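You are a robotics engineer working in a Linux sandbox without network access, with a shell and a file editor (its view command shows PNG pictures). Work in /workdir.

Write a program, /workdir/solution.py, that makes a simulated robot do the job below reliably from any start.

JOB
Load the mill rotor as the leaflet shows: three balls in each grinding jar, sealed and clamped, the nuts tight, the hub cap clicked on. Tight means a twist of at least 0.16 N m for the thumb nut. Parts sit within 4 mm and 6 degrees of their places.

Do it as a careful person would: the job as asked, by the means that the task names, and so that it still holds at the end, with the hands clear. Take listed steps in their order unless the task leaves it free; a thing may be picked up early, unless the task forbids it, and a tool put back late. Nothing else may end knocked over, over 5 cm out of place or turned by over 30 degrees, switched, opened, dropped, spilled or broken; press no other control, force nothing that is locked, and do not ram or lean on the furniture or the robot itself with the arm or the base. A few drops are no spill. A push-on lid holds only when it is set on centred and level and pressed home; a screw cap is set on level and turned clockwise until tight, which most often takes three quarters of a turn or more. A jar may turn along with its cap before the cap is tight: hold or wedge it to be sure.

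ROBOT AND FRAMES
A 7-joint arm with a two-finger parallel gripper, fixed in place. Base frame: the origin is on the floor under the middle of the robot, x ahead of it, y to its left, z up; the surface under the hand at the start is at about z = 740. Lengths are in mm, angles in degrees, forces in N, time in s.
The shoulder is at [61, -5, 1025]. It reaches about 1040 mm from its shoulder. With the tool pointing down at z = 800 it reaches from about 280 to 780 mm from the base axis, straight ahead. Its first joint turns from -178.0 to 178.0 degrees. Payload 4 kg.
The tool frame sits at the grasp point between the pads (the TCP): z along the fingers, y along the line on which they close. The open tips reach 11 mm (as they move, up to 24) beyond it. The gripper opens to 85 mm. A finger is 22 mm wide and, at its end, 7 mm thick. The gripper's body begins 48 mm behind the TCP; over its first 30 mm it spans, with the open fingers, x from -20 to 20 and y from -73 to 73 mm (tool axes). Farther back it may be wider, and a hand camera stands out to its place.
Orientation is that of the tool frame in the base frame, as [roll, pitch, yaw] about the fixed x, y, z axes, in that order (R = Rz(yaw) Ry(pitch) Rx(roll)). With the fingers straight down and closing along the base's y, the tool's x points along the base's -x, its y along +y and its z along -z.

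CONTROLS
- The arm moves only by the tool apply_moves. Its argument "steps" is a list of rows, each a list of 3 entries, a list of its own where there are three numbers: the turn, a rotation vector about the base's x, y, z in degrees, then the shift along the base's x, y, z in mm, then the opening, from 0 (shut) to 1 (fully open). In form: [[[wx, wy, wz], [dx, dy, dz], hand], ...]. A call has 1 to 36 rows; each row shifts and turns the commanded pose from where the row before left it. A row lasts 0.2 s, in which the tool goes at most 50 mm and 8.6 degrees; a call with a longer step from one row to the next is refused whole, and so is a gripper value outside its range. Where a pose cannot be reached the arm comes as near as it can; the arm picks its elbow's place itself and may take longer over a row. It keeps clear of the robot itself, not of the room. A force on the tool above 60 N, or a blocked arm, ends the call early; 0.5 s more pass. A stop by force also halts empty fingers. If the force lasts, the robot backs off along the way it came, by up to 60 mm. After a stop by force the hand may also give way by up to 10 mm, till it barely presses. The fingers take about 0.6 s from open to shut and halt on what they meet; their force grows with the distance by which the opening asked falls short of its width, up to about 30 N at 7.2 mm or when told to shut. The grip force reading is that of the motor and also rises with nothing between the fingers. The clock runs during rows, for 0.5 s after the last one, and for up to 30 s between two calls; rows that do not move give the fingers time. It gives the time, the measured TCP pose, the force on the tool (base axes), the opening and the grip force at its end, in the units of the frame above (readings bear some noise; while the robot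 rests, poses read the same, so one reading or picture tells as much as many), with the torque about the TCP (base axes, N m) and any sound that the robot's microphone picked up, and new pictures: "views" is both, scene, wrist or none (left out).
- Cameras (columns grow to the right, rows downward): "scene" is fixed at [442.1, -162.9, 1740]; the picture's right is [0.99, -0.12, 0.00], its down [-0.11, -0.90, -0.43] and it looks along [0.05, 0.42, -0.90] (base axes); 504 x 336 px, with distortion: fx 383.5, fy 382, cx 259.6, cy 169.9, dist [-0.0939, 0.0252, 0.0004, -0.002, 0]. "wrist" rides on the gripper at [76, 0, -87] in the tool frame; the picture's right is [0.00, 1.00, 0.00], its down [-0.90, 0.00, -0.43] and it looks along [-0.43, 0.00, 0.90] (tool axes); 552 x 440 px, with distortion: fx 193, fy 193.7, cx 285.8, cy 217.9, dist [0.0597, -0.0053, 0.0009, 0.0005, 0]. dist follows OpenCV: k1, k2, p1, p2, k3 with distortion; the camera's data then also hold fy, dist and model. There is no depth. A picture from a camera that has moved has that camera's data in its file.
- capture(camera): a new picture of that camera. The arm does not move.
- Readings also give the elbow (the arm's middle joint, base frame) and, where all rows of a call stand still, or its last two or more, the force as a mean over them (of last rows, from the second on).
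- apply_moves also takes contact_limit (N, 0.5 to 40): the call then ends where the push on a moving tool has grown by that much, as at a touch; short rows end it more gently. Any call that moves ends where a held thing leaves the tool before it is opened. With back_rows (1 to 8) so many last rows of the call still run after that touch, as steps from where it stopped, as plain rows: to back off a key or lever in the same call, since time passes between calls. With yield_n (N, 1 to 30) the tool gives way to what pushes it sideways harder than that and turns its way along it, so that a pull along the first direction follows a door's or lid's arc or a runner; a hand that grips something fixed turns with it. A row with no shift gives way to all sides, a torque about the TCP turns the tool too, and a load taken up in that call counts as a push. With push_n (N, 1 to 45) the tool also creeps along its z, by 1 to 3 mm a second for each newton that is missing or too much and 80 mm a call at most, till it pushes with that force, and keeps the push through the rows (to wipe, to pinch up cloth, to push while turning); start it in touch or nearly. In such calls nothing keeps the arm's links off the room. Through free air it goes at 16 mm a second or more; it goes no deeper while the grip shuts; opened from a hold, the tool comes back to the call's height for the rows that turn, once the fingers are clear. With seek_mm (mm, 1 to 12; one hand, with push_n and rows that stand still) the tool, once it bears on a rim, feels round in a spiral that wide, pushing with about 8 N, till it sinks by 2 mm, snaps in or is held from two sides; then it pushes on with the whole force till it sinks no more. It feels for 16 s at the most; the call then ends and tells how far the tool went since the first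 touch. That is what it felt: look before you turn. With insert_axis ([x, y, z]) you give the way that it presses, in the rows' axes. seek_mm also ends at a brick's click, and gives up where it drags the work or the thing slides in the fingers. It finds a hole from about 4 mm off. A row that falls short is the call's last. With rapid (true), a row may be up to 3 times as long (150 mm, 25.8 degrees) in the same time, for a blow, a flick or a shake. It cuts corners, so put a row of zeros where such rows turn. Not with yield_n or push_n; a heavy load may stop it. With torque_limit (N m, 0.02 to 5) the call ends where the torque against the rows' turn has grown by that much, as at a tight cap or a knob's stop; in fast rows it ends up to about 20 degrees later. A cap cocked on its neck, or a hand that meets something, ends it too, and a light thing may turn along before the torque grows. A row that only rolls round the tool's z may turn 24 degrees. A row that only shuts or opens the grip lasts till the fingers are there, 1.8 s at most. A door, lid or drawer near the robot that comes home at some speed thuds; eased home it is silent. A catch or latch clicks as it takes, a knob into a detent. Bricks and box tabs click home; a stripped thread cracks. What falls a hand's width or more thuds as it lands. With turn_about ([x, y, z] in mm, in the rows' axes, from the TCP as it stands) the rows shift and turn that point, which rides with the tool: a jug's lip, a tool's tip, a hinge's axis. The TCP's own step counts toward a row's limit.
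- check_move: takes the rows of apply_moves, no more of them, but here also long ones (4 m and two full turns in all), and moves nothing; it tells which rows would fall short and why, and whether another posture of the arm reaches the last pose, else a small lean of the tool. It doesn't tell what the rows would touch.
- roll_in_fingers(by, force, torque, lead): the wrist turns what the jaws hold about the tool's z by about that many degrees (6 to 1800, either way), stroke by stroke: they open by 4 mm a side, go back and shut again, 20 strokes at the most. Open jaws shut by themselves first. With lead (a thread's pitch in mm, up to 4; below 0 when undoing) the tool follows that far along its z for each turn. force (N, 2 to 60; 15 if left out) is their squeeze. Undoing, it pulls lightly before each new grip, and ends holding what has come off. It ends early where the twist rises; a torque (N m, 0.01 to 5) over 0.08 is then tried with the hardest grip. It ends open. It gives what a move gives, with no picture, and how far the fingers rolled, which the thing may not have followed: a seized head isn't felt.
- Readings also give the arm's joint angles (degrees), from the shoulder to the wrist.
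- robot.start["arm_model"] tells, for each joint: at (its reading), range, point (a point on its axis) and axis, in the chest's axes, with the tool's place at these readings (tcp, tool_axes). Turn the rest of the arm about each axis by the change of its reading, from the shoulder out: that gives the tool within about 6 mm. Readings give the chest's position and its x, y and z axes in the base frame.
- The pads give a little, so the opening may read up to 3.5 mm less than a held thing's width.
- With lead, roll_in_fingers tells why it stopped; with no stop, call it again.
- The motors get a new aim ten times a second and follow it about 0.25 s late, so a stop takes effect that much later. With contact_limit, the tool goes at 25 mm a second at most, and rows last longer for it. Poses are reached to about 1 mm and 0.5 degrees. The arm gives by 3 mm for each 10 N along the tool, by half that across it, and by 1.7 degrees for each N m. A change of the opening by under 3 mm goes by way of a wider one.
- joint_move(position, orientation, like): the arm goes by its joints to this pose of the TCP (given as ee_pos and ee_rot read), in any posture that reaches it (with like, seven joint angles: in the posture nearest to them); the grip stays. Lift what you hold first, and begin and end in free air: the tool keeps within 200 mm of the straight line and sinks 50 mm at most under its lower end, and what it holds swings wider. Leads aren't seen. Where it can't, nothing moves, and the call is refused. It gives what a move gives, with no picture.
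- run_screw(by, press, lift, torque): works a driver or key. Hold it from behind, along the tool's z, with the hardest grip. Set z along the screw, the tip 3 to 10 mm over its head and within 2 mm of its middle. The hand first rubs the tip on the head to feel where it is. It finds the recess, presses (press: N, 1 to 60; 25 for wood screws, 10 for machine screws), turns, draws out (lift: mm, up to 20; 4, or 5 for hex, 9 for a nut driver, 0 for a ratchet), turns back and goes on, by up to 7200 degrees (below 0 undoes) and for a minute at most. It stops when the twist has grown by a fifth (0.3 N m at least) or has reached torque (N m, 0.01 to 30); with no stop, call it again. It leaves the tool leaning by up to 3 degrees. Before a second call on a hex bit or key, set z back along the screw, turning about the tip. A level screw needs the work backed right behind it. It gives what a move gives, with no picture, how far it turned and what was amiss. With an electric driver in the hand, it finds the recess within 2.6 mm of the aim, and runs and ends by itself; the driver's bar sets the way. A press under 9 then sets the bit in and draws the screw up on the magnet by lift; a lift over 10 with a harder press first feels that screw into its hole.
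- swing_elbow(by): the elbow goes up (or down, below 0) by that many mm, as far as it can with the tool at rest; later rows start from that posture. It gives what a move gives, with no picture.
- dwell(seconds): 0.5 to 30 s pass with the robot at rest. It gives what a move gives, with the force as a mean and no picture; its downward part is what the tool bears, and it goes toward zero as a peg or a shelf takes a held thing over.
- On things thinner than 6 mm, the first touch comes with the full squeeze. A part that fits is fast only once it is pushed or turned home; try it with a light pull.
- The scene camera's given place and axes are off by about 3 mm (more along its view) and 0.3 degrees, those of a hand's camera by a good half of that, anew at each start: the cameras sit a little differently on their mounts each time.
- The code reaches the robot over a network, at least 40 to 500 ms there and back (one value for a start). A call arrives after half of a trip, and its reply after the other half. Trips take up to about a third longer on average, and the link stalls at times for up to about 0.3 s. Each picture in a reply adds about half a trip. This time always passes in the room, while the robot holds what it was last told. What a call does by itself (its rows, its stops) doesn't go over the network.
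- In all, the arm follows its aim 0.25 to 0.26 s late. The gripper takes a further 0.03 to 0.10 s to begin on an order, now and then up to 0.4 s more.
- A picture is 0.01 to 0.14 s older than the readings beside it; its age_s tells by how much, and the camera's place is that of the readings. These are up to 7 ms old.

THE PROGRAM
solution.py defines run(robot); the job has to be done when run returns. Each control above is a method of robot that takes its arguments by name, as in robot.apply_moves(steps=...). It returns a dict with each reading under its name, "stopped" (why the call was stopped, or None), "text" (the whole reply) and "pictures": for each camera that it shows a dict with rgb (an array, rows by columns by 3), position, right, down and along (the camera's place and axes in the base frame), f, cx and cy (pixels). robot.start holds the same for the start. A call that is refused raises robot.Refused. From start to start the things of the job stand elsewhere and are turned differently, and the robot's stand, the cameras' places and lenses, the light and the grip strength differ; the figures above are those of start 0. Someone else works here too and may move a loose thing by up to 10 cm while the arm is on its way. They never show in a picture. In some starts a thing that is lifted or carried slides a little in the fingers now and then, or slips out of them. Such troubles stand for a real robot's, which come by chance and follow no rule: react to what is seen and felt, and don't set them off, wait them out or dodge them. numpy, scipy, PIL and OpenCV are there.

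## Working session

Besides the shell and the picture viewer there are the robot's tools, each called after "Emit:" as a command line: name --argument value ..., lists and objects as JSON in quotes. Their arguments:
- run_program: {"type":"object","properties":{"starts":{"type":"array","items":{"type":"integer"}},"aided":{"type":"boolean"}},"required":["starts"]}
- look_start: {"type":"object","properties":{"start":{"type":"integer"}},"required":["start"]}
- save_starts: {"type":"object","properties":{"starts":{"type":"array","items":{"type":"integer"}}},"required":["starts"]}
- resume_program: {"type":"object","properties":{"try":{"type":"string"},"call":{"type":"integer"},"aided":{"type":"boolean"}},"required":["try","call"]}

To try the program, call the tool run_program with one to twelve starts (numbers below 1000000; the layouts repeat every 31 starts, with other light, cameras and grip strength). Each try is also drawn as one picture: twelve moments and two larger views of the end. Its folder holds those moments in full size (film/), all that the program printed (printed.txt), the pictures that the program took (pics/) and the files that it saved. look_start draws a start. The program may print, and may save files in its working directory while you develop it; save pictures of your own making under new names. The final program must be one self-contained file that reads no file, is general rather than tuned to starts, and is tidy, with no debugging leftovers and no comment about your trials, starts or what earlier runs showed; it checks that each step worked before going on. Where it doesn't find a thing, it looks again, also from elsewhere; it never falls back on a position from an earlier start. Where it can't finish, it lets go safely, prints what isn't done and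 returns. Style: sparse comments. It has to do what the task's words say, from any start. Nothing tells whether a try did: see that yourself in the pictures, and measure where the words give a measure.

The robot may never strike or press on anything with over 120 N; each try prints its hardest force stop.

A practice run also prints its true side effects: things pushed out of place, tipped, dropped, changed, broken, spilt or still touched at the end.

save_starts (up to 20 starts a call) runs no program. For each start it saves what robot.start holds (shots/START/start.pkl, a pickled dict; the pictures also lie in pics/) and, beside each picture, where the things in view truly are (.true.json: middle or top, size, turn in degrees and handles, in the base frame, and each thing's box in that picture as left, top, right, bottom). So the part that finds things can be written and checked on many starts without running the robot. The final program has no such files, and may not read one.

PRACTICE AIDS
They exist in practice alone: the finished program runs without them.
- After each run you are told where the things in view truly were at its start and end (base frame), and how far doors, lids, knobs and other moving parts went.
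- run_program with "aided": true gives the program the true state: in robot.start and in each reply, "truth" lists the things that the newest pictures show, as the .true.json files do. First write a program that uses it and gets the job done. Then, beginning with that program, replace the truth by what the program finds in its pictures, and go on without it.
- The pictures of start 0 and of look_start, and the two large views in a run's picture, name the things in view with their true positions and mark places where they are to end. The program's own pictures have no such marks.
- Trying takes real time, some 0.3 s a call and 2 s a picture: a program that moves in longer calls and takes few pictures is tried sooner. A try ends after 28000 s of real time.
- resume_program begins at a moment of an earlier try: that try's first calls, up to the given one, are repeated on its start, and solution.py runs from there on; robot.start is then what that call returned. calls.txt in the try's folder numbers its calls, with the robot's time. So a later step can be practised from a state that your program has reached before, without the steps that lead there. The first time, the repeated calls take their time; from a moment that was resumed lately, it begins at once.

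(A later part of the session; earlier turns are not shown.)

Emit:
run_program --starts '[10,14,16,17,18,19,20,21,23,25,26,28]' --aided true

```text
start 10: the program ran to its end; ended at 428 s after 160 calls; force stops 0; side effects: none; picture: runs/020_start10/film.png
truly, at the start (base frame, mm): mill rotor middle [641.0, 290.0, 798.0], turned -47.0 degrees; grinding jar middle [535.0, 419.0, 767.0], turned -166.0 degrees; grinding ball middle [396.0, 195.0, 748.0], turned 171.0 degrees; grinding ball middle [588.0, 74.0, 748.0], turned 171.0 degrees; grinding ball middle [268.0, 312.0, 748.0], turned -23.0 degrees; seal ring middle [327.0, 354.0, 758.0], turned 45.0 degrees; grinding jar lid middle [489.0, 354.0, 751.0], turned 45.0 degrees; clamp bar middle [753.0, 216.0, 746.0], turned -46.0 degrees; grinding jar middle [514.0, 537.0, 767.0], turned 34.0 degrees; grinding ball middle [518.0, 190.0, 756.0], turned 45.0 degrees; grinding ball middle [493.0, 142.0, 754.0], turned 63.0 degrees; grinding ball middle [467.0, 278.0, 748.0], turned 18.0 degrees; seal ring middle [385.0, 297.0, 758.0], turned 45.0 degrees; grinding jar lid middle [393.0, 409.0, 751.0], turned 2.0 degrees; clamp bar middle [817.0, 168.0, 746.0], turned -17.0 degrees; hub cap middle [610.0, 22.0, 749.0], turned -51.0 degrees
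truly, at the end (base frame, mm): mill rotor middle [641.0, 290.0, 798.0], turned -47.0 degrees; grinding jar middle [680.0, 248.0, 791.0], turned 175.0 degrees; grinding ball middle [396.0, 195.0, 748.0], turned 171.0 degrees; grinding ball middle [588.0, 74.0, 748.0], turned 171.0 degrees; grinding jar lid middle [489.0, 354.0, 751.0], turned 45.0 degrees; clamp bar middle [753.0, 216.0, 746.0], turned -46.0 degrees; grinding jar middle [442.0, 498.0, 766.0], turned -70.0 degrees; grinding ball middle [518.0, 190.0, 756.0], turned 45.0 degrees; grinding ball middle [493.0, 142.0, 754.0], turned 63.0 degrees; grinding ball middle [467.0, 278.0, 748.0], turned 18.0 degrees; seal ring middle [385.0, 297.0, 758.0], turned 45.0 degrees; grinding jar lid middle [393.0, 409.0, 751.0], turned 2.0 degrees; clamp bar middle [817.0, 168.0, 746.0], turned -17.0 degrees; hub cap middle [641.0, 290.0, 789.0], turned -47.0 degrees; thumb nut middle [431.0, 237.0, 748.0], turned -115.0 degrees; thumb nut middle [669.0, 71.0, 748.0], turned -39.0 degrees
Trying again: stopped in row 8: the held thing left the tool; the commanded pose is now the measured one
Trying again: the jar is not where it was seen
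Trying again: no loose jar is to be seen
Trying again: the jar is not where it was seen
Trying again: no loose jar is to be seen
Trying again: no loose jar is to be seen
Trying again: no loose jar is to be seen
Trying again: no loose jar is to be seen
Not done: jar, ball, ball, ball, ball, ball, ball, seal ring, seal ring, lid, lid, clamp bar, clamp bar, thumb nut, thumb nut, thumb nut, thumb nut

start 14: the program ran to its end; ended at 1007 s after 483 calls; force stops 0; side effects: none; picture: runs/020_start14/film.png
truly, at the start (base frame, mm): mill rotor middle [679.0, 191.0, 798.0], turned -43.0 degrees; grinding jar middle [606.0, 340.0, 767.0], turned -124.0 degrees; grinding ball middle [491.0, 133.0, 748.0], turned -123.0 degrees; grinding ball middle [437.0, 55.0, 748.0], turned 32.0 degrees; grinding ball middle [346.0, 182.0, 748.0], turned -48.0 degrees; seal ring middle [380.0, 235.0, 758.0], turned 45.0 degrees; grinding jar lid middle [475.0, 256.0, 751.0], turned 45.0 degrees; clamp bar middle [790.0, 84.0, 746.0], turned 121.0 degrees; grinding jar middle [556.0, 437.0, 767.0], turned -166.0 degrees; grinding ball middle [640.0, -1.0, 748.0], turned 162.0 degrees; grinding ball middle [631.0, -124.0, 748.0], turned 98.0 degrees; grinding ball middle [436.0, 290.0, 748.0], turned 42.0 degrees; seal ring middle [438.0, 177.0, 758.0], turned 45.0 degrees; grinding jar lid middle [503.0, 347.0, 751.0], turned 37.0 degrees; clamp bar middle [945.0, 21.0, 746.0], turned 30.0 degrees; hub cap middle [517.0, -20.0, 749.0], turned -39.0 degrees
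truly, at the end (base frame, mm): mill rotor middle [679.0, 191.0, 798.0], turned -43.0 degrees; grinding jar middle [720.0, 151.0, 791.0], turned -153.0 degrees; seal ring middle [637.0, 231.0, 810.0], turned 40.0 degrees; grinding jar lid middle [721.0, 152.0, 824.0], turned 46.0 degrees; clamp bar middle [722.0, 151.0, 841.0], turned 137.0 degrees; grinding jar middle [637.0, 230.0, 791.0], turned -144.0 degrees; seal ring middle [720.0, 151.0, 810.0], turned 42.0 degrees; grinding jar lid middle [636.0, 231.0, 824.0], turned 40.0 degrees; clamp bar middle [637.0, 231.0, 841.0], turned 137.0 degrees; hub cap middle [679.0, 191.0, 789.0], turned -39.0 degrees; thumb nut middle [751.0, 183.0, 856.0], turned 11.0 degrees; thumb nut middle [666.0, 262.0, 856.0], turned -20.0 degrees; thumb nut middle [692.0, 120.0, 856.0], turned -112.0 degrees; thumb nut middle [607.0, 199.0, 856.0], turned -81.0 degrees; leaflet middle [836.0, 343.0, 873.0], turned -45.0 degrees; ball rest middle [543.0, 51.0, 744.0], turned -45.0 degrees
Trying again: the fingers did not close on the thumb nut
The rotor is loaded.

start 16: the program ran to its end; ended at 1012 s after 421 calls; force stops 0; side effects: none; picture: runs/020_start16/film.png
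truly, at the start (base frame, mm): mill rotor middle [558.0, 215.0, 798.0], turned -48.0 degrees; grinding jar middle [458.0, 343.0, 767.0], turned 45.0 degrees; grinding ball middle [465.0, 459.0, 748.0], turned 26.0 degrees; grinding ball middle [390.0, 109.0, 754.0], turned 69.0 degrees; grinding ball middle [477.0, 42.0, 756.0], turned -47.0 degrees; seal ring middle [287.0, 229.0, 758.0], turned 31.0 degrees; grinding jar lid middle [379.0, 282.0, 751.0], turned 43.0 degrees; clamp bar middle [702.0, 130.0, 746.0], turned 120.0 degrees; grinding jar middle [403.0, 396.0, 767.0], turned 43.0 degrees; grinding ball middle [639.0, -39.0, 748.0], turned 149.0 degrees; grinding ball middle [523.0, 410.0, 748.0], turned 148.0 degrees; grinding ball middle [536.0, 34.0, 748.0], turned -81.0 degrees; seal ring middle [329.0, 159.0, 758.0], turned 31.0 degrees; grinding jar lid middle [326.0, 358.0, 751.0], turned 34.0 degrees; clamp bar middle [747.0, 85.0, 746.0], turned -48.0 degrees; hub cap middle [566.0, -121.0, 749.0], turned -148.0 degrees
truly, at the end (base frame, mm): mill rotor middle [559.0, 215.0, 798.0], turned -48.0 degrees; grinding jar middle [597.0, 172.0, 791.0], turned 61.0 degrees; seal ring middle [597.0, 173.0, 810.0], turned 33.0 degrees; grinding jar lid middle [596.0, 172.0, 824.0], turned 40.0 degrees; clamp bar middle [520.0, 259.0, 841.0], turned 132.0 degrees; grinding jar middle [520.0, 258.0, 791.0], turned 43.0 degrees; seal ring middle [520.0, 259.0, 810.0], turned -25.0 degrees; grinding jar lid middle [520.0, 259.0, 824.0], turned 30.0 degrees; clamp bar middle [597.0, 172.0, 841.0], turned -48.0 degrees; hub cap middle [559.0, 215.0, 789.0], turned -150.0 degrees; thumb nut middle [552.0, 287.0, 856.0], turned -78.0 degrees; thumb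 nut middle [629.0, 200.0, 856.0], turned -27.0 degrees; thumb nut middle [565.0, 143.0, 856.0], turned -85.0 degrees; thumb nut middle [488.0, 230.0, 856.0], turned -72.0 degrees; leaflet middle [730.0, 379.0, 873.0], turned -45.0 degrees; ball rest middle [437.0, 91.0, 744.0], turned -45.0 degrees
Trying again: the seal ring sits badly
The rotor is loaded.

start 17: the program ran to its end; ended at 958 s after 440 calls; force stops 0; side effects: none; picture: runs/020_start17/film.png
truly, at the start (base frame, mm): mill rotor middle [663.0, 100.0, 798.0], turned -45.0 degrees; grinding jar middle [594.0, 248.0, 767.0], turned -98.0 degrees; grinding ball middle [700.0, -144.0, 748.0], turned 51.0 degrees; grinding ball middle [454.0, 247.0, 748.0], turned 126.0 degrees; grinding ball middle [513.0, -56.0, 754.0], turned -47.0 degrees; seal ring middle [377.0, 152.0, 758.0], turned 36.0 degrees; grinding jar lid middle [517.0, 194.0, 751.0], turned 92.0 degrees; clamp bar middle [789.0, -7.0, 746.0], turned -55.0 degrees; grinding jar middle [565.0, 380.0, 767.0], turned 60.0 degrees; grinding ball middle [378.0, 40.0, 748.0], turned -76.0 degrees; grinding ball middle [700.0, -37.0, 748.0], turned -25.0 degrees; grinding ball middle [505.0, 70.0, 748.0], turned -76.0 degrees; seal ring middle [424.0, 85.0, 758.0], turned 36.0 degrees; grinding jar lid middle [492.0, 288.0, 751.0], turned 41.0 degrees; clamp bar middle [843.0, -33.0, 746.0], turned -56.0 degrees; hub cap middle [590.0, -130.0, 749.0], turned -118.0 degrees
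truly, at the end (base frame, mm): mill rotor middle [653.0, 96.0, 798.0], turned -36.0 degrees; grinding jar middle [699.0, 62.0, 791.0], turned -90.0 degrees; seal ring middle [699.0, 62.0, 810.0], turned 44.0 degrees; grinding jar lid middle [606.0, 128.0, 824.0], turned 92.0 degrees; clamp bar middle [701.0, 62.0, 841.0], turned -36.0 degrees; grinding jar middle [605.0, 129.0, 791.0], turned 35.0 degrees; seal ring middle [604.0, 129.0, 810.0], turned 36.0 degrees; grinding jar lid middle [700.0, 62.0, 824.0], turned 42.0 degrees; clamp bar middle [607.0, 130.0, 841.0], turned -36.0 degrees; hub cap middle [653.0, 96.0, 789.0], turned -103.0 degrees; thumb nut middle [674.0, 27.0, 856.0], turned 110.0 degrees; thumb nut middle [725.0, 96.0, 856.0], turned 82.0 degrees; thumb nut middle [580.0, 95.0, 856.0], turned 59.0 degrees; thumb nut middle [631.0, 165.0, 856.0], turned -101.0 degrees; leaflet middle [832.0, 261.0, 873.0], turned -45.0 degrees; ball rest middle [527.0, -42.0, 744.0], turned -45.0 degrees
Trying again: the rotor is not where it was seen
The rotor is loaded.

start 18: the program ran to its end; ended at 907 s after 399 calls; force stops 0; side effects: none; picture: runs/020_start18/film.png
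truly, at the start (base frame, mm): mill rotor middle [628.0, 277.0, 798.0], turned -45.0 degrees; grinding jar middle [557.0, 414.0, 767.0], turned -43.0 degrees; grinding ball middle [272.0, 280.0, 748.0], turned -42.0 degrees; grinding ball middle [594.0, 113.0, 748.0], turned -107.0 degrees; grinding ball middle [430.0, 174.0, 756.0], turned -126.0 degrees; seal ring middle [318.0, 330.0, 758.0], turned 41.0 degrees; grinding jar lid middle [460.0, 348.0, 751.0], turned 16.0 degrees; clamp bar middle [692.0, 141.0, 746.0], turned 141.0 degrees; grinding jar middle [477.0, 499.0, 767.0], turned 72.0 degrees; grinding ball middle [492.0, 136.0, 756.0], turned -25.0 degrees; grinding ball middle [622.0, 71.0, 748.0], turned -143.0 degrees; grinding ball middle [638.0, 39.0, 748.0], turned -133.0 degrees; seal ring middle [372.0, 268.0, 758.0], turned 41.0 degrees; grinding jar lid middle [535.0, 570.0, 751.0], turned -172.0 degrees; clamp bar middle [811.0, 107.0, 746.0], turned -49.0 degrees; hub cap middle [613.0, -23.0, 749.0], turned -112.0 degrees
truly, at the end (base frame, mm): mill rotor middle [628.0, 277.0, 798.0], turned -45.0 degrees; grinding jar middle [588.0, 318.0, 791.0], turned -32.0 degrees; seal ring middle [589.0, 319.0, 810.0], turned 39.0 degrees; grinding jar lid middle [669.0, 236.0, 824.0], turned 16.0 degrees; clamp bar middle [670.0, 236.0, 841.0], turned 135.0 degrees; grinding jar middle [670.0, 237.0, 791.0], turned 62.0 degrees; seal ring middle [670.0, 237.0, 810.0], turned 41.0 degrees; grinding jar lid middle [589.0, 318.0, 824.0], turned -172.0 degrees; clamp bar middle [588.0, 318.0, 841.0], turned -45.0 degrees; hub cap middle [628.0, 277.0, 789.0], turned -113.0 degrees; thumb nut middle [639.0, 206.0, 856.0], turned -127.0 degrees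; thumb nut middle [557.0, 288.0, 856.0], turned 84.0 degrees; thumb nut middle [699.0, 266.0, 856.0], turned 123.0 degrees; thumb nut middle [618.0, 349.0, 856.0], turned 123.0 degrees; leaflet middle [797.0, 436.0, 873.0], turned -42.0 degrees; ball rest middle [491.0, 155.0, 744.0], turned -44.0 degrees
The rotor is loaded.

start 19: the program ran to its end; ended at 939 s after 411 calls; force stops 0; side effects: none; picture: runs/020_start19/film.png
truly, at the start (base frame, mm): mill rotor middle [557.0, 277.0, 798.0], turned -45.0 degrees; grinding jar middle [485.0, 428.0, 767.0], turned 126.0 degrees; grinding ball middle [586.0, 83.0, 748.0], turned -49.0 degrees; grinding ball middle [375.0, 113.0, 748.0], turned -114.0 degrees; grinding ball middle [630.0, 106.0, 748.0], turned 94.0 degrees; seal ring middle [268.0, 311.0, 758.0], turned 50.0 degrees; grinding jar lid middle [366.0, 340.0, 751.0], turned 57.0 degrees; clamp bar middle [687.0, 172.0, 746.0], turned 118.0 degrees; grinding jar middle [438.0, 549.0, 767.0], turned 122.0 degrees; grinding ball middle [660.0, 55.0, 748.0], turned -48.0 degrees; grinding ball middle [495.0, 41.0, 748.0], turned 20.0 degrees; grinding ball middle [208.0, 335.0, 748.0], turned -120.0 degrees; seal ring middle [331.0, 258.0, 758.0], turned 50.0 degrees; grinding jar lid middle [339.0, 449.0, 751.0], turned 111.0 degrees; clamp bar middle [739.0, 110.0, 746.0], turned -34.0 degrees; hub cap middle [525.0, 104.0, 749.0], turned 165.0 degrees
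truly, at the end (base frame, mm): mill rotor middle [558.0, 277.0, 798.0], turned -45.0 degrees; grinding jar middle [598.0, 236.0, 791.0], turned 165.0 degrees; seal ring middle [598.0, 237.0, 810.0], turned 48.0 degrees; grinding jar lid middle [599.0, 237.0, 824.0], turned 52.0 degrees; clamp bar middle [598.0, 236.0, 841.0], turned 135.0 degrees; grinding jar middle [517.0, 317.0, 791.0], turned 131.0 degrees; seal ring middle [517.0, 318.0, 810.0], turned 50.0 degrees; grinding jar lid middle [517.0, 318.0, 824.0], turned 108.0 degrees; clamp bar middle [518.0, 318.0, 841.0], turned -45.0 degrees; hub cap middle [558.0, 277.0, 789.0], turned 162.0 degrees; thumb nut middle [568.0, 206.0, 856.0], turned 61.0 degrees; thumb nut middle [547.0, 349.0, 856.0], turned 179.0 degrees; thumb nut middle [486.0, 288.0, 856.0], turned 106.0 degrees; thumb nut middle [629.0, 267.0, 856.0], turned -127.0 degrees; leaflet middle [730.0, 449.0, 873.0], turned -45.0 degrees; ball rest middle [437.0, 157.0, 744.0], turned -45.0 degrees
The rotor is loaded.

start 20: the program ran to its end; ended at 889 s after 419 calls; force stops 0; side effects: none; picture: runs/020_start20/film.png
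truly, at the start (base frame, mm): mill rotor middle [567.0, 288.0, 798.0], turned -52.0 degrees; grinding jar middle [461.0, 405.0, 767.0], turned 45.0 degrees; grinding ball middle [477.0, 27.0, 748.0], turned -152.0 degrees; grinding ball middle [398.0, 331.0, 748.0], turned -127.0 degrees; grinding ball middle [469.0, 77.0, 748.0], turned -123.0 degrees; seal ring middle [272.0, 362.0, 758.0], turned 40.0 degrees; grinding jar lid middle [400.0, 498.0, 751.0], turned -135.0 degrees; clamp bar middle [702.0, 196.0, 746.0], turned -52.0 degrees; grinding jar middle [475.0, 569.0, 767.0], turned 67.0 degrees; grinding ball middle [219.0, 311.0, 748.0], turned 170.0 degrees; grinding ball middle [522.0, 41.0, 748.0], turned -12.0 degrees; grinding ball middle [380.0, 196.0, 756.0], turned 106.0 degrees; seal ring middle [324.0, 299.0, 758.0], turned 40.0 degrees; grinding jar lid middle [345.0, 421.0, 751.0], turned 32.0 degrees; clamp bar middle [714.0, 111.0, 746.0], turned -44.0 degrees; hub cap middle [654.0, 44.0, 749.0], turned -168.0 degrees
truly, at the end (base frame, mm): mill rotor middle [567.0, 288.0, 798.0], turned -52.0 degrees; grinding jar middle [604.0, 242.0, 791.0], turned 54.0 degrees; seal ring middle [532.0, 334.0, 810.0], turned 36.0 degrees; grinding jar lid middle [604.0, 243.0, 824.0], turned -137.0 degrees; clamp bar middle [603.0, 242.0, 841.0], turned -52.0 degrees; grinding jar middle [532.0, 334.0, 791.0], turned 29.0 degrees; seal ring middle [603.0, 242.0, 810.0], turned 36.0 degrees; grinding jar lid middle [532.0, 334.0, 824.0], turned 31.0 degrees; clamp bar middle [531.0, 335.0, 841.0], turned -52.0 degrees; hub cap middle [567.0, 288.0, 789.0], turned -173.0 degrees; thumb nut middle [565.0, 360.0, 856.0], turned -61.0 degrees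; thumb nut middle [569.0, 216.0, 856.0], turned -144.0 degrees; thumb nut middle [637.0, 269.0, 856.0], turned 55.0 degrees; thumb nut middle [497.0, 308.0, 856.0], turned -36.0 degrees; leaflet middle [730.0, 449.0, 873.0], turned -45.0 degrees; ball rest middle [440.0, 169.0, 744.0], turned -50.0 degrees
Trying again: the clamp bar has shifted in the fingers
The rotor is loaded.

start 21: the program ran to its end; ended at 966 s after 459 calls; force stops 0; side effects: none; picture: runs/020_start21/film.png
truly, at the start (base frame, mm): mill rotor middle [651.0, 219.0, 798.0], turned -47.0 degrees; grinding jar middle [520.0, 347.0, 767.0], turned -37.0 degrees; grinding ball middle [411.0, 135.0, 748.0], turned -1.0 degrees; grinding ball middle [475.0, 165.0, 748.0], turned 84.0 degrees; grinding ball middle [525.0, -32.0, 748.0], turned 91.0 degrees; seal ring middle [327.0, 276.0, 758.0], turned 41.0 degrees; grinding jar lid middle [459.0, 276.0, 751.0], turned -71.0 degrees; clamp bar middle [792.0, 124.0, 746.0], turned 139.0 degrees; grinding jar middle [474.0, 427.0, 767.0], turned -104.0 degrees; grinding ball middle [447.0, 59.0, 748.0], turned 5.0 degrees; grinding ball middle [363.0, 335.0, 748.0], turned 36.0 degrees; grinding ball middle [682.0, -59.0, 748.0], turned 116.0 degrees; seal ring middle [381.0, 214.0, 758.0], turned 41.0 degrees; grinding jar lid middle [421.0, 350.0, 751.0], turned 45.0 degrees; clamp bar middle [839.0, 81.0, 746.0], turned -39.0 degrees; hub cap middle [734.0, -49.0, 749.0], turned 126.0 degrees
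truly, at the end (base frame, mm): mill rotor middle [651.0, 219.0, 798.0], turned -47.0 degrees; grinding jar middle [691.0, 176.0, 791.0], turned 12.0 degrees; seal ring middle [613.0, 263.0, 810.0], turned 40.0 degrees; grinding jar lid middle [691.0, 175.0, 824.0], turned -70.0 degrees; clamp bar middle [691.0, 177.0, 841.0], turned 133.0 degrees; grinding jar middle [611.0, 263.0, 791.0], turned -100.0 degrees; seal ring middle [692.0, 176.0, 810.0], turned 42.0 degrees; grinding jar lid middle [611.0, 262.0, 824.0], turned 46.0 degrees; clamp bar middle [612.0, 262.0, 841.0], turned -47.0 degrees; hub cap middle [651.0, 219.0, 789.0], turned 131.0 degrees; thumb nut middle [580.0, 233.0, 856.0], turned 95.0 degrees; thumb nut middle [659.0, 147.0, 856.0], turned -3.0 degrees; thumb nut middle [643.0, 291.0, 856.0], turned -114.0 degrees; thumb nut middle [722.0, 206.0, 856.0], turned 26.0 degrees; leaflet middle [800.0, 379.0, 873.0], turned -45.0 degrees; ball rest middle [508.0, 86.0, 744.0], turned -45.0 degrees
Trying again: the clamp bar has shifted in the fingers
Trying again: the clamp bar is not where it was seen
The rotor is loaded.

start 23: the program ran to its end; ended at 918 s after 438 calls; force stops 0; side effects: none; picture: runs/020_start23/film.png
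truly, at the start (base frame, mm): mill rotor middle [584.0, 244.0, 798.0], turned -48.0 degrees; grinding jar middle [539.0, 431.0, 767.0], turned -130.0 degrees; grinding ball middle [482.0, 70.0, 756.0], turned -85.0 degrees; grinding ball middle [243.0, 287.0, 748.0], turned -177.0 degrees; grinding ball middle [691.0, 45.0, 748.0], turned -116.0 degrees; seal ring middle [316.0, 244.0, 758.0], turned 45.0 degrees; grinding jar lid middle [451.0, 326.0, 751.0], turned 38.0 degrees; clamp bar middle [732.0, 176.0, 746.0], turned -33.0 degrees; grinding jar middle [472.0, 478.0, 767.0], turned 62.0 degrees; grinding ball middle [431.0, 426.0, 748.0], turned 64.0 degrees; grinding ball middle [681.0, 109.0, 748.0], turned 119.0 degrees; grinding ball middle [540.0, 37.0, 748.0], turned -74.0 degrees; seal ring middle [374.0, 187.0, 758.0], turned 45.0 degrees; grinding jar lid middle [377.0, 384.0, 751.0], turned 168.0 degrees; clamp bar middle [857.0, 152.0, 746.0], turned -50.0 degrees; hub cap middle [627.0, 3.0, 749.0], turned -43.0 degrees
truly, at the end (base frame, mm): mill rotor middle [584.0, 244.0, 798.0], turned -48.0 degrees; grinding jar middle [546.0, 287.0, 791.0], turned -132.0 degrees; seal ring middle [622.0, 201.0, 810.0], turned 41.0 degrees; grinding jar lid middle [623.0, 202.0, 824.0], turned 38.0 degrees; clamp bar middle [624.0, 201.0, 841.0], turned -48.0 degrees; grinding jar middle [624.0, 202.0, 791.0], turned 73.0 degrees; seal ring middle [546.0, 287.0, 810.0], turned 60.0 degrees; grinding jar lid middle [546.0, 286.0, 824.0], turned 168.0 degrees; clamp bar middle [546.0, 288.0, 841.0], turned -48.0 degrees; hub cap middle [584.0, 244.0, 789.0], turned -38.0 degrees; thumb nut middle [591.0, 173.0, 856.0], turned 161.0 degrees; thumb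 nut middle [513.0, 258.0, 856.0], turned -23.0 degrees; thumb nut middle [577.0, 316.0, 856.0], turned -5.0 degrees; thumb nut middle [655.0, 230.0, 856.0], turned 47.0 degrees; leaflet middle [765.0, 414.0, 873.0], turned -45.0 degrees; ball rest middle [472.0, 122.0, 744.0], turned -45.0 degrees
Trying again: the seal ring sits badly
Trying again: the seal ring is not where it was seen
The rotor is loaded.

start 25: the program ran to its end; ended at 1340 s after 539 calls; force stops 0; side effects: none; picture: runs/020_start25/film.png
truly, at the start (base frame, mm): mill rotor middle [674.0, 305.0, 798.0], turned -46.0 degrees; grinding jar middle [603.0, 480.0, 767.0], turned 40.0 degrees; grinding ball middle [560.0, 430.0, 748.0], turned -58.0 degrees; grinding ball middle [711.0, 104.0, 748.0], turned 151.0 degrees; grinding ball middle [690.0, 134.0, 748.0], turned -165.0 degrees; seal ring middle [380.0, 377.0, 758.0], turned 45.0 degrees; grinding jar lid middle [497.0, 382.0, 751.0], turned 21.0 degrees; clamp bar middle [774.0, 146.0, 746.0], turned -116.0 degrees; grinding jar middle [537.0, 531.0, 767.0], turned -148.0 degrees; grinding ball middle [649.0, 148.0, 748.0], turned -38.0 degrees; grinding ball middle [421.0, 238.0, 748.0], turned 119.0 degrees; grinding ball middle [538.0, 119.0, 756.0], turned -99.0 degrees; seal ring middle [438.0, 319.0, 758.0], turned 45.0 degrees; grinding jar lid middle [445.0, 470.0, 751.0], turned 40.0 degrees; clamp bar middle [880.0, 190.0, 746.0], turned 119.0 degrees; hub cap middle [602.0, 13.0, 749.0], turned -12.0 degrees
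truly, at the end (base frame, mm): mill rotor middle [675.0, 305.0, 798.0], turned -46.0 degrees; grinding jar middle [635.0, 348.0, 791.0], turned 99.0 degrees; grinding jar lid middle [716.0, 264.0, 824.0], turned 22.0 degrees; clamp bar middle [715.0, 263.0, 841.0], turned -46.0 degrees; grinding jar middle [715.0, 264.0, 791.0], turned -124.0 degrees; grinding jar lid middle [635.0, 349.0, 824.0], turned 41.0 degrees; clamp bar middle [636.0, 347.0, 841.0], turned 134.0 degrees; hub cap middle [675.0, 305.0, 789.0], turned -17.0 degrees; thumb nut middle [684.0, 234.0, 856.0], turned 60.0 degrees; thumb nut middle [604.0, 317.0, 856.0], turned -16.0 degrees; thumb nut middle [736.0, 48.0, 754.0], turned -30.0 degrees; thumb nut middle [746.0, 293.0, 856.0], turned 170.0 degrees; large crucible middle [795.0, 13.0, 760.0], turned 45.0 degrees; large crucible middle [796.0, -95.0, 760.0], turned 45.0 degrees; large crucible lid middle [849.0, -42.0, 750.0], turned 45.0 degrees; large crucible lid middle [742.0, -40.0, 750.0], turned 45.0 degrees
Trying again: the thumb nut is not where it was seen
Trying again: stopped in row 7: the held thing left the tool; the commanded pose is now the measured one
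Trying again: the thumb nut is not where it was seen
Trying again: the thumb nut is not where it was seen
Trying again: no loose thumb nut is to be seen
Trying again: no loose thumb nut is to be seen
Trying again: no loose thumb nut is to be seen
Trying again: no loose thumb nut is to be seen
Trying again: the thumb nut is not where it was seen
Not done: thumb nut

start 26: the program ran to its end; ended at 1145 s after 458 calls; force stops 0; side effects: none; picture: runs/020_start26/film.png
truly, at the start (base frame, mm): mill rotor middle [679.0, 230.0, 798.0], turned -49.0 degrees; grinding jar middle [582.0, 360.0, 767.0], turned 134.0 degrees; grinding ball middle [528.0, 392.0, 748.0], turned 115.0 degrees; grinding ball middle [525.0, 65.0, 748.0], turned -160.0 degrees; grinding ball middle [411.0, 162.0, 748.0], turned 10.0 degrees; seal ring middle [372.0, 287.0, 758.0], turned 46.0 degrees; grinding jar lid middle [484.0, 292.0, 751.0], turned 62.0 degrees; clamp bar middle [834.0, 140.0, 746.0], turned -43.0 degrees; grinding jar middle [507.0, 485.0, 767.0], turned -91.0 degrees; grinding ball middle [337.0, 230.0, 748.0], turned 98.0 degrees; grinding ball middle [627.0, -40.0, 748.0], turned -146.0 degrees; seal ring middle [431.0, 230.0, 758.0], turned 46.0 degrees; grinding jar lid middle [433.0, 395.0, 751.0], turned 44.0 degrees; clamp bar middle [847.0, 93.0, 746.0], turned -45.0 degrees; hub cap middle [692.0, -49.0, 749.0], turned -40.0 degrees; thumb nut middle [566.0, 2.0, 748.0], turned 169.0 degrees
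truly, at the end (base frame, mm): mill rotor middle [679.0, 230.0, 798.0], turned -49.0 degrees; grinding jar middle [717.0, 187.0, 791.0], turned 122.0 degrees; seal ring middle [717.0, 187.0, 810.0], turned 49.0 degrees; grinding jar lid middle [716.0, 186.0, 824.0], turned 63.0 degrees; clamp bar middle [717.0, 188.0, 841.0], turned -49.0 degrees; grinding jar middle [641.0, 273.0, 791.0], turned -133.0 degrees; seal ring middle [642.0, 273.0, 810.0], turned 49.0 degrees; grinding jar lid middle [642.0, 274.0, 824.0], turned 43.0 degrees; clamp bar middle [639.0, 274.0, 841.0], turned -49.0 degrees; hub cap middle [679.0, 230.0, 789.0], turned -35.0 degrees; thumb nut middle [749.0, 215.0, 856.0], turned 131.0 degrees; thumb nut middle [608.0, 246.0, 856.0], turned -110.0 degrees; thumb nut middle [673.0, 302.0, 856.0], turned -139.0 degrees; thumb nut middle [684.0, 158.0, 856.0], turned 147.0 degrees; leaflet middle [787.0, 449.0, 873.0], turned -44.0 degrees; ball rest middle [543.0, 122.0, 744.0], turned -45.0 degrees
Trying again: stopped in row 8: the held thing left the tool; the commanded pose is now the measured one
The rotor is loaded.

start 28: the program ran to its end; ended at 169 s after 81 calls; force stops 0; side effects: none; picture: runs/020_start28/film.png
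truly, at the start (base frame, mm): mill rotor middle [515.0, 322.0, 798.0], turned -44.0 degrees; grinding jar middle [440.0, 485.0, 767.0], turned 136.0 degrees; grinding ball middle [524.0, 152.0, 748.0], turned 61.0 degrees; grinding ball middle [474.0, 119.0, 748.0], turned -1.0 degrees; grinding ball middle [734.0, 169.0, 748.0], turned 77.0 degrees; seal ring middle [219.0, 390.0, 758.0], turned 45.0 degrees; grinding jar lid middle [348.0, 387.0, 751.0], turned 147.0 degrees; clamp bar middle [649.0, 226.0, 746.0], turned -56.0 degrees; grinding jar middle [367.0, 537.0, 767.0], turned 113.0 degrees; grinding ball middle [256.0, 264.0, 748.0], turned 40.0 degrees; grinding ball middle [402.0, 433.0, 748.0], turned -86.0 degrees; grinding ball middle [597.0, 122.0, 748.0], turned -33.0 degrees; seal ring middle [277.0, 332.0, 758.0], turned 45.0 degrees; grinding jar lid middle [292.0, 451.0, 751.0], turned 1.0 degrees; clamp bar middle [671.0, 108.0, 746.0], turned 132.0 degrees; hub cap middle [329.0, 282.0, 749.0], turned -122.0 degrees
truly, at the end (base frame, mm): mill rotor middle [515.0, 322.0, 798.0], turned -44.0 degrees; grinding jar middle [440.0, 485.0, 767.0], turned 136.0 degrees; grinding ball middle [524.0, 152.0, 748.0], turned 61.0 degrees; grinding ball middle [474.0, 119.0, 748.0], turned -1.0 degrees; grinding ball middle [734.0, 169.0, 748.0], turned 77.0 degrees; seal ring middle [219.0, 390.0, 758.0], turned 45.0 degrees; grinding jar lid middle [348.0, 387.0, 751.0], turned 147.0 degrees; clamp bar middle [649.0, 226.0, 746.0], turned -56.0 degrees; grinding jar middle [367.0, 537.0, 767.0], turned 113.0 degrees; grinding ball middle [256.0, 264.0, 748.0], turned 40.0 degrees; grinding ball middle [402.0, 433.0, 748.0], turned -86.0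 degrees; grinding ball middle [597.0, 122.0, 748.0], turned -33.0 degrees; seal ring middle [277.0, 332.0, 758.0], turned 45.0 degrees; grinding jar lid middle [292.0, 451.0, 751.0], turned 1.0 degrees; clamp bar middle [671.0, 108.0, 746.0], turned 132.0 degrees; hub cap middle [329.0, 282.0, 749.0], turned -122.0 degrees
Trying again: the hub cap is not where it was seen
Trying again: the leaflet is not to be seen
Trying again: the leaflet is not to be seen
Trying again: the leaflet is not to be seen
Trying again: the leaflet is not to be seen
Trying again: the leaflet is not to be seen
Trying again: the leaflet is not to be seen
Trying again: the leaflet is not to be seen
Not done: hub cap, jar, jar, ball, ball, ball, ball, ball, ball, seal ring, seal ring, lid, lid, clamp bar, clamp bar, thumb nut, thumb nut, thumb nut, thumb nut
```

```bash
cd /workdir/dev; wc -l src/*; cat src/a_core.py src/a_parts.py
```

```text
  116 src/a_core.py
   81 src/a_parts.py
  144 src/b_view.py
  258 src/c_find.py
  100 src/d_arm.py
  132 src/e_plan.py
  481 src/f_job.py
   27 src/z_debug.py
 1339 total
"""Loads the mill rotor: hub cap, jars, balls, seal rings, lids, clamp bars and thumb nuts.

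Lengths are in mm and angles in degrees. The hand's attitude is a heading (the side that its
camera is on) and a tilt (how far the fingers swing towards that heading).
"""
import math
import re
from collections import Counter, namedtuple
from functools import lru_cache
from itertools import product

import cv2
import numpy as np
from scipy import ndimage
from scipy.spatial.transform import Rotation

UP = np.array([0., 0., 1.])
TABLE = 740.
SHOULDER = np.array([60., 0., 1025.])
NEAREST, FARTHEST, MOST_ROLL = 255., 727., 150.
WRIST_TO_TCP, FULL_GAP = 309.5, 85.3


# ---------------------------------------------------------------- geometry

def rot(vector):
    return Rotation.from_rotvec(np.radians(vector)).as_matrix()


def way(angle):
    a = np.radians(angle)
    return np.stack([np.cos(a), np.sin(a), 0 * a], -1)


def wrap(angle, period=360.):
    return (angle + period / 2) % period - period / 2


def azimuth(p):
    return math.degrees(math.atan2(p[1] - SHOULDER[1], p[0] - SHOULDER[0]))


def apart(p, q):
    return math.hypot(p[0] - q[0], p[1] - q[1])


def at_height(p, height):
    return np.array([p[0], p[1], TABLE + height])


class Pose(namedtuple('Pose', 'tcp heading tilt')):
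    @property
    def axes(self):
        c, s = math.cos(math.radians(self.heading)), math.sin(math.radians(self.heading))
        ct, st = math.cos(math.radians(self.tilt)), math.sin(math.radians(self.tilt))
        return np.array([[c * ct, s, c * st], [s * ct, -c, s * st], [st, 0., -ct]])

    @property
    def wrist(self):
        """The wrist's place as seen from the shoulder."""
        return self.tcp - WRIST_TO_TCP * self.axes[:, 2] - SHOULDER

    def shifted(self, shift):
        return self._replace(tcp=self.tcp + shift)

    def at_level(self, z):
        return self.shifted(UP * (z - self.tcp[2]))

    def towards(self, other, share):
        return Pose(*(a + (b - a) * share for a, b in zip(self, other)))

    def reachable(self, margin=0.):
        return (NEAREST <= np.linalg.norm(self.wrist) <= FARTHEST - margin
                and abs(self.heading - azimuth(self.tcp)) <= MOST_ROLL)

    def within_reach(self):
        """The nearest pose on the same level that the arm can take."""
        level, rise = self.wrist * [1, 1, 0], self.wrist[2]
        least, most = (math.sqrt(max(r ** 2 - rise ** 2, 0)) for r in (NEAREST + 10, FARTHEST - 2))
        return self.shifted(level * (np.clip(np.linalg.norm(level), least, most) / np.linalg.norm(level) - 1))


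def tip_depth(gap):
    """How far the finger tips stand beyond the TCP at this opening."""
    return math.sqrt(57.15 ** 2 - (gap / 2 - 5.3) ** 2) - 32.39


def hand_boxes(gap, shut=None):
    """Boxes (x0, x1, y0, y1, z0, z1) that hold the hand, and its fingers' sweep down to shut."""
    shut = gap if shut is None else shut
    tip, inner, outer = tip_depth(shut), shut / 2, gap / 2
    boxes = [(-20, 20, -40, 40, -90, -48), (66, 100, -15, 15, -112, -82), (38, 75, -15, 15, -125, -105),
             (38, 80, -45, 45, -160, -130), (-55, -38, -20, 20, -125, -85), (-38, 38, -38, 38, -160, -85),
             (-45, 45, -45, 45, -330, -160)]
    knuckle, joint = np.array([63 + gap / 12, -70 - gap / 3.5]), np.array([outer + 32, tip_depth(gap) - 57])
    links = [(half, inner, outer + thick, tip - high, tip - low)
             for half, thick, low, high in ((11, 7.5, 0, 16), (11, 13, 16, 30), (14, 22, 30, 44), (20, 31, 44, 110))]
    links += [(14, outer + 24, y, -102, z + 12) for y, z in np.linspace(joint, knuckle, 5)[1:]]
    return boxes + [(-half, half, *ys, z0, z1) for half, y0, y1, z0, z1 in links for ys in ((y0, y1), (-y1, -y0))]


def circle(radius, z, x=0., y=0., side=0, count=None):
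    """Outline rows: point, tangent and the side it counts on (1 facing the eye, -1 away, 0 both)."""
    count = count or int(np.clip(radius * 2.5, 16, 120))
    angles = np.arange(count) * 360. / count
    return np.hstack([way(angles) * radius + [x, y, z], way(angles + 90), np.full((count, 1), side)])


def segment(a, b, count, side=0):
    a, b = np.array(a, float), np.array(b, float)
    return np.hstack([np.linspace(a, b, count), np.tile([*(b - a) / np.linalg.norm(b - a), side], (count, 1))])


def placed(outline, foot, axes=np.eye(3)):
    return np.hstack([outline[:, :3] @ axes.T + foot, outline[:, 3:6] @ axes.T, outline[:, 6:]])


# ---------------------------------------------------------------- the parts

# looks: (tint, height, inner radius, outer radius, wanted); grips: (width, lowest tip height)
Kind = namedtuple('Kind', 'name count radius height outline looks grips')

BAR_HALF, BAR_HOLE = 56., 43.
BAR_CORNERS = np.array([(11, -52, 0), (11, 52, 0), (7, 56, 0), (-7, 56, 0),
                        (-11, 52, 0), (-11, -52, 0), (-7, -56, 0), (7, -56, 0)], float)
BAR_OUTLINE = np.vstack([segment(BAR_CORNERS[i] + z * UP, BAR_CORNERS[i + 1] + z * UP, (24, 8)[i // 2 % 2], side)
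                         for i in (0, 2, 4, 6) for z, side in ((11.5, -1), (.5, 1))]
                        + [circle(5.1, 12, 0, y) for y in (-BAR_HOLE, BAR_HOLE)])

CAP = Kind('hub cap', 1, 12, 18, np.vstack([circle(11.6, 16.5, side=-1), circle(11.8, .5, side=1)]),
           [('blue', 16, 0, 10, True), ('blue', 16, 16, 22, False)], [(24, 3)])
JAR = Kind('jar', 2, 26, 55, np.vstack([circle(20, 55), circle(17.7, 55), circle(26, 43.7, side=1)]),
           [('pale', 55, 17.5, 20.5, True), ('white', 55, 11, 15.5, False), ('table', 55, 0, 16, False),
            ('pale', 44, 30, 36, False)], [(52, 18), (52, 28)])
BALL = Kind('ball', 6, 8, 16, None, None, [(16, 2)])
RING = Kind('seal ring', 2, 27, 5,
            np.vstack([circle(27, 4.5, side=-1), circle(27, .5, side=1), circle(21.9, 5, side=1)]),
            [('red', 4, 22.5, 26.5, True), ('red', 4, 0, 17, False)], [(54, -1.7), (54, 1.5)])
LID = Kind('lid', 2, 26.5, 22, np.vstack([circle(25.2, 14.3), circle(13.4, 21.8, side=1)]),
           [('pale', 14, 0, 20, True), ('pale', 14, 22, 24.5, True), ('pale', 14, 28, 33, False)],
           [(27.5, 15.2)])
BAR = Kind('clamp bar', 2, 11, 12, BAR_OUTLINE,
           [('dark', 12, 0, 10, True), ('dark', 12, 16, 22, False)], [(22, 2)])
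NUT = Kind('thumb nut', 4, 14.4, 16, np.vstack([circle(14.2, 16), circle(4.2, 16)]),
           [('brass', 16, 6, 13, True), ('brass', 16, 18, 24, False)], [(28.5, 3)])
KINDS = (JAR, BAR, LID, RING, NUT, CAP, BALL)

TRAY_TOP, HOLDER_TOP = 8., 16.
ROTOR_RADIUS, DISC_TOP, STATION, POST, STUD_TOP = 100., 22., 58., 43., 116.
ROTOR_RIM = circle(ROTOR_RADIUS, DISC_TOP, side=-1)
STATIONS = [(x, 0.) for x in (-STATION, STATION)]
STUDS = [(x, y) for x in (-STATION, STATION) for y in (POST, -POST)]
ROTOR_OUTLINE = np.vstack([ROTOR_RIM, circle(12.4, 39.1)]
                          + [circle(r, 36, *at, count=50) for r in (26.7, 32.2) for at in STATIONS]
                          + [circle(2.8, STUD_TOP, *at) for at in STUDS])
ROTOR_COLUMNS = ([((0, 0), ROTOR_RADIUS, DISC_TOP), ((0, 0), 12.4, 39), ((0, 0), 3.4, 46)]
                 + [(at, 32.2, 36) for at in STATIONS]
                 + [(at, radius, top) for at in STUDS for radius, top in ((6, 95), (3, STUD_TOP))])

# height: of the part's foot in its place; lead: how far above that it meets its guide;
# push: the force that seats it; guide: the outline to aim at
Seat = namedtuple('Seat', 'kind spot height lead push guide')
JAR_MOUTH = np.vstack([circle(20, 79), circle(17.7, 79)])
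SEATS = ([Seat(CAP, (0., 0.), 40, 6, 16, None)]
         + [Seat(JAR, at, 24, 12, 8, np.vstack([circle(26.7, 36), circle(32.2, 36)])) for at in STATIONS]
         + [Seat(BALL, at, 80, 0, 0, JAR_MOUTH) for at in STATIONS for _ in range(3)]
         + [Seat(RING, at, 68, 11, 4, JAR_MOUTH) for at in STATIONS]
         + [Seat(LID, at, 73, 6, 12, JAR_MOUTH) for at in STATIONS]
         + [Seat(BAR, at, 95, 21, 4, None) for at in STATIONS]
         + [Seat(NUT, at, STUD_TOP, 0, 3, circle(2.8, STUD_TOP)) for at in STUDS])


class Part:
    def __init__(self, kind, foot, yaw=0., score=0.):
        self.kind, self.foot, self.yaw, self.score = kind, np.array(foot, float), yaw, score

    def distance(self, points):
        """Level distance of points from the part's upright axis, or from a bar's middle line."""
        d = points[..., :2] - self.foot[:2]
        if self.kind is BAR:
            along = way(self.yaw + 90)[:2]
            d = d - np.clip(d @ along, -BAR_HALF + 7, BAR_HALF - 7)[..., None] * along
        return np.linalg.norm(d, axis=-1)

    def shell(self):
        """Points round the part's bottom and top edges."""
        edge = (np.vstack([np.linspace(a, b, 24) for a, b in zip(BAR_CORNERS, np.roll(BAR_CORNERS, 1, 0))])
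                if self.kind is BAR else circle(self.kind.radius, 0)[:, :3])
        return np.vstack([edge, edge + UP * self.kind.height]) @ rot(UP * self.yaw).T + self.foot


class Rotor(namedtuple('Rotor', 'centre yaw')):
    def point(self, spot, height):
        return self.centre + rot(UP * self.yaw) @ [*spot, height]

    def part_in(self, seat):
        return Part(seat.kind, self.point(seat.spot, seat.height), self.yaw)
```

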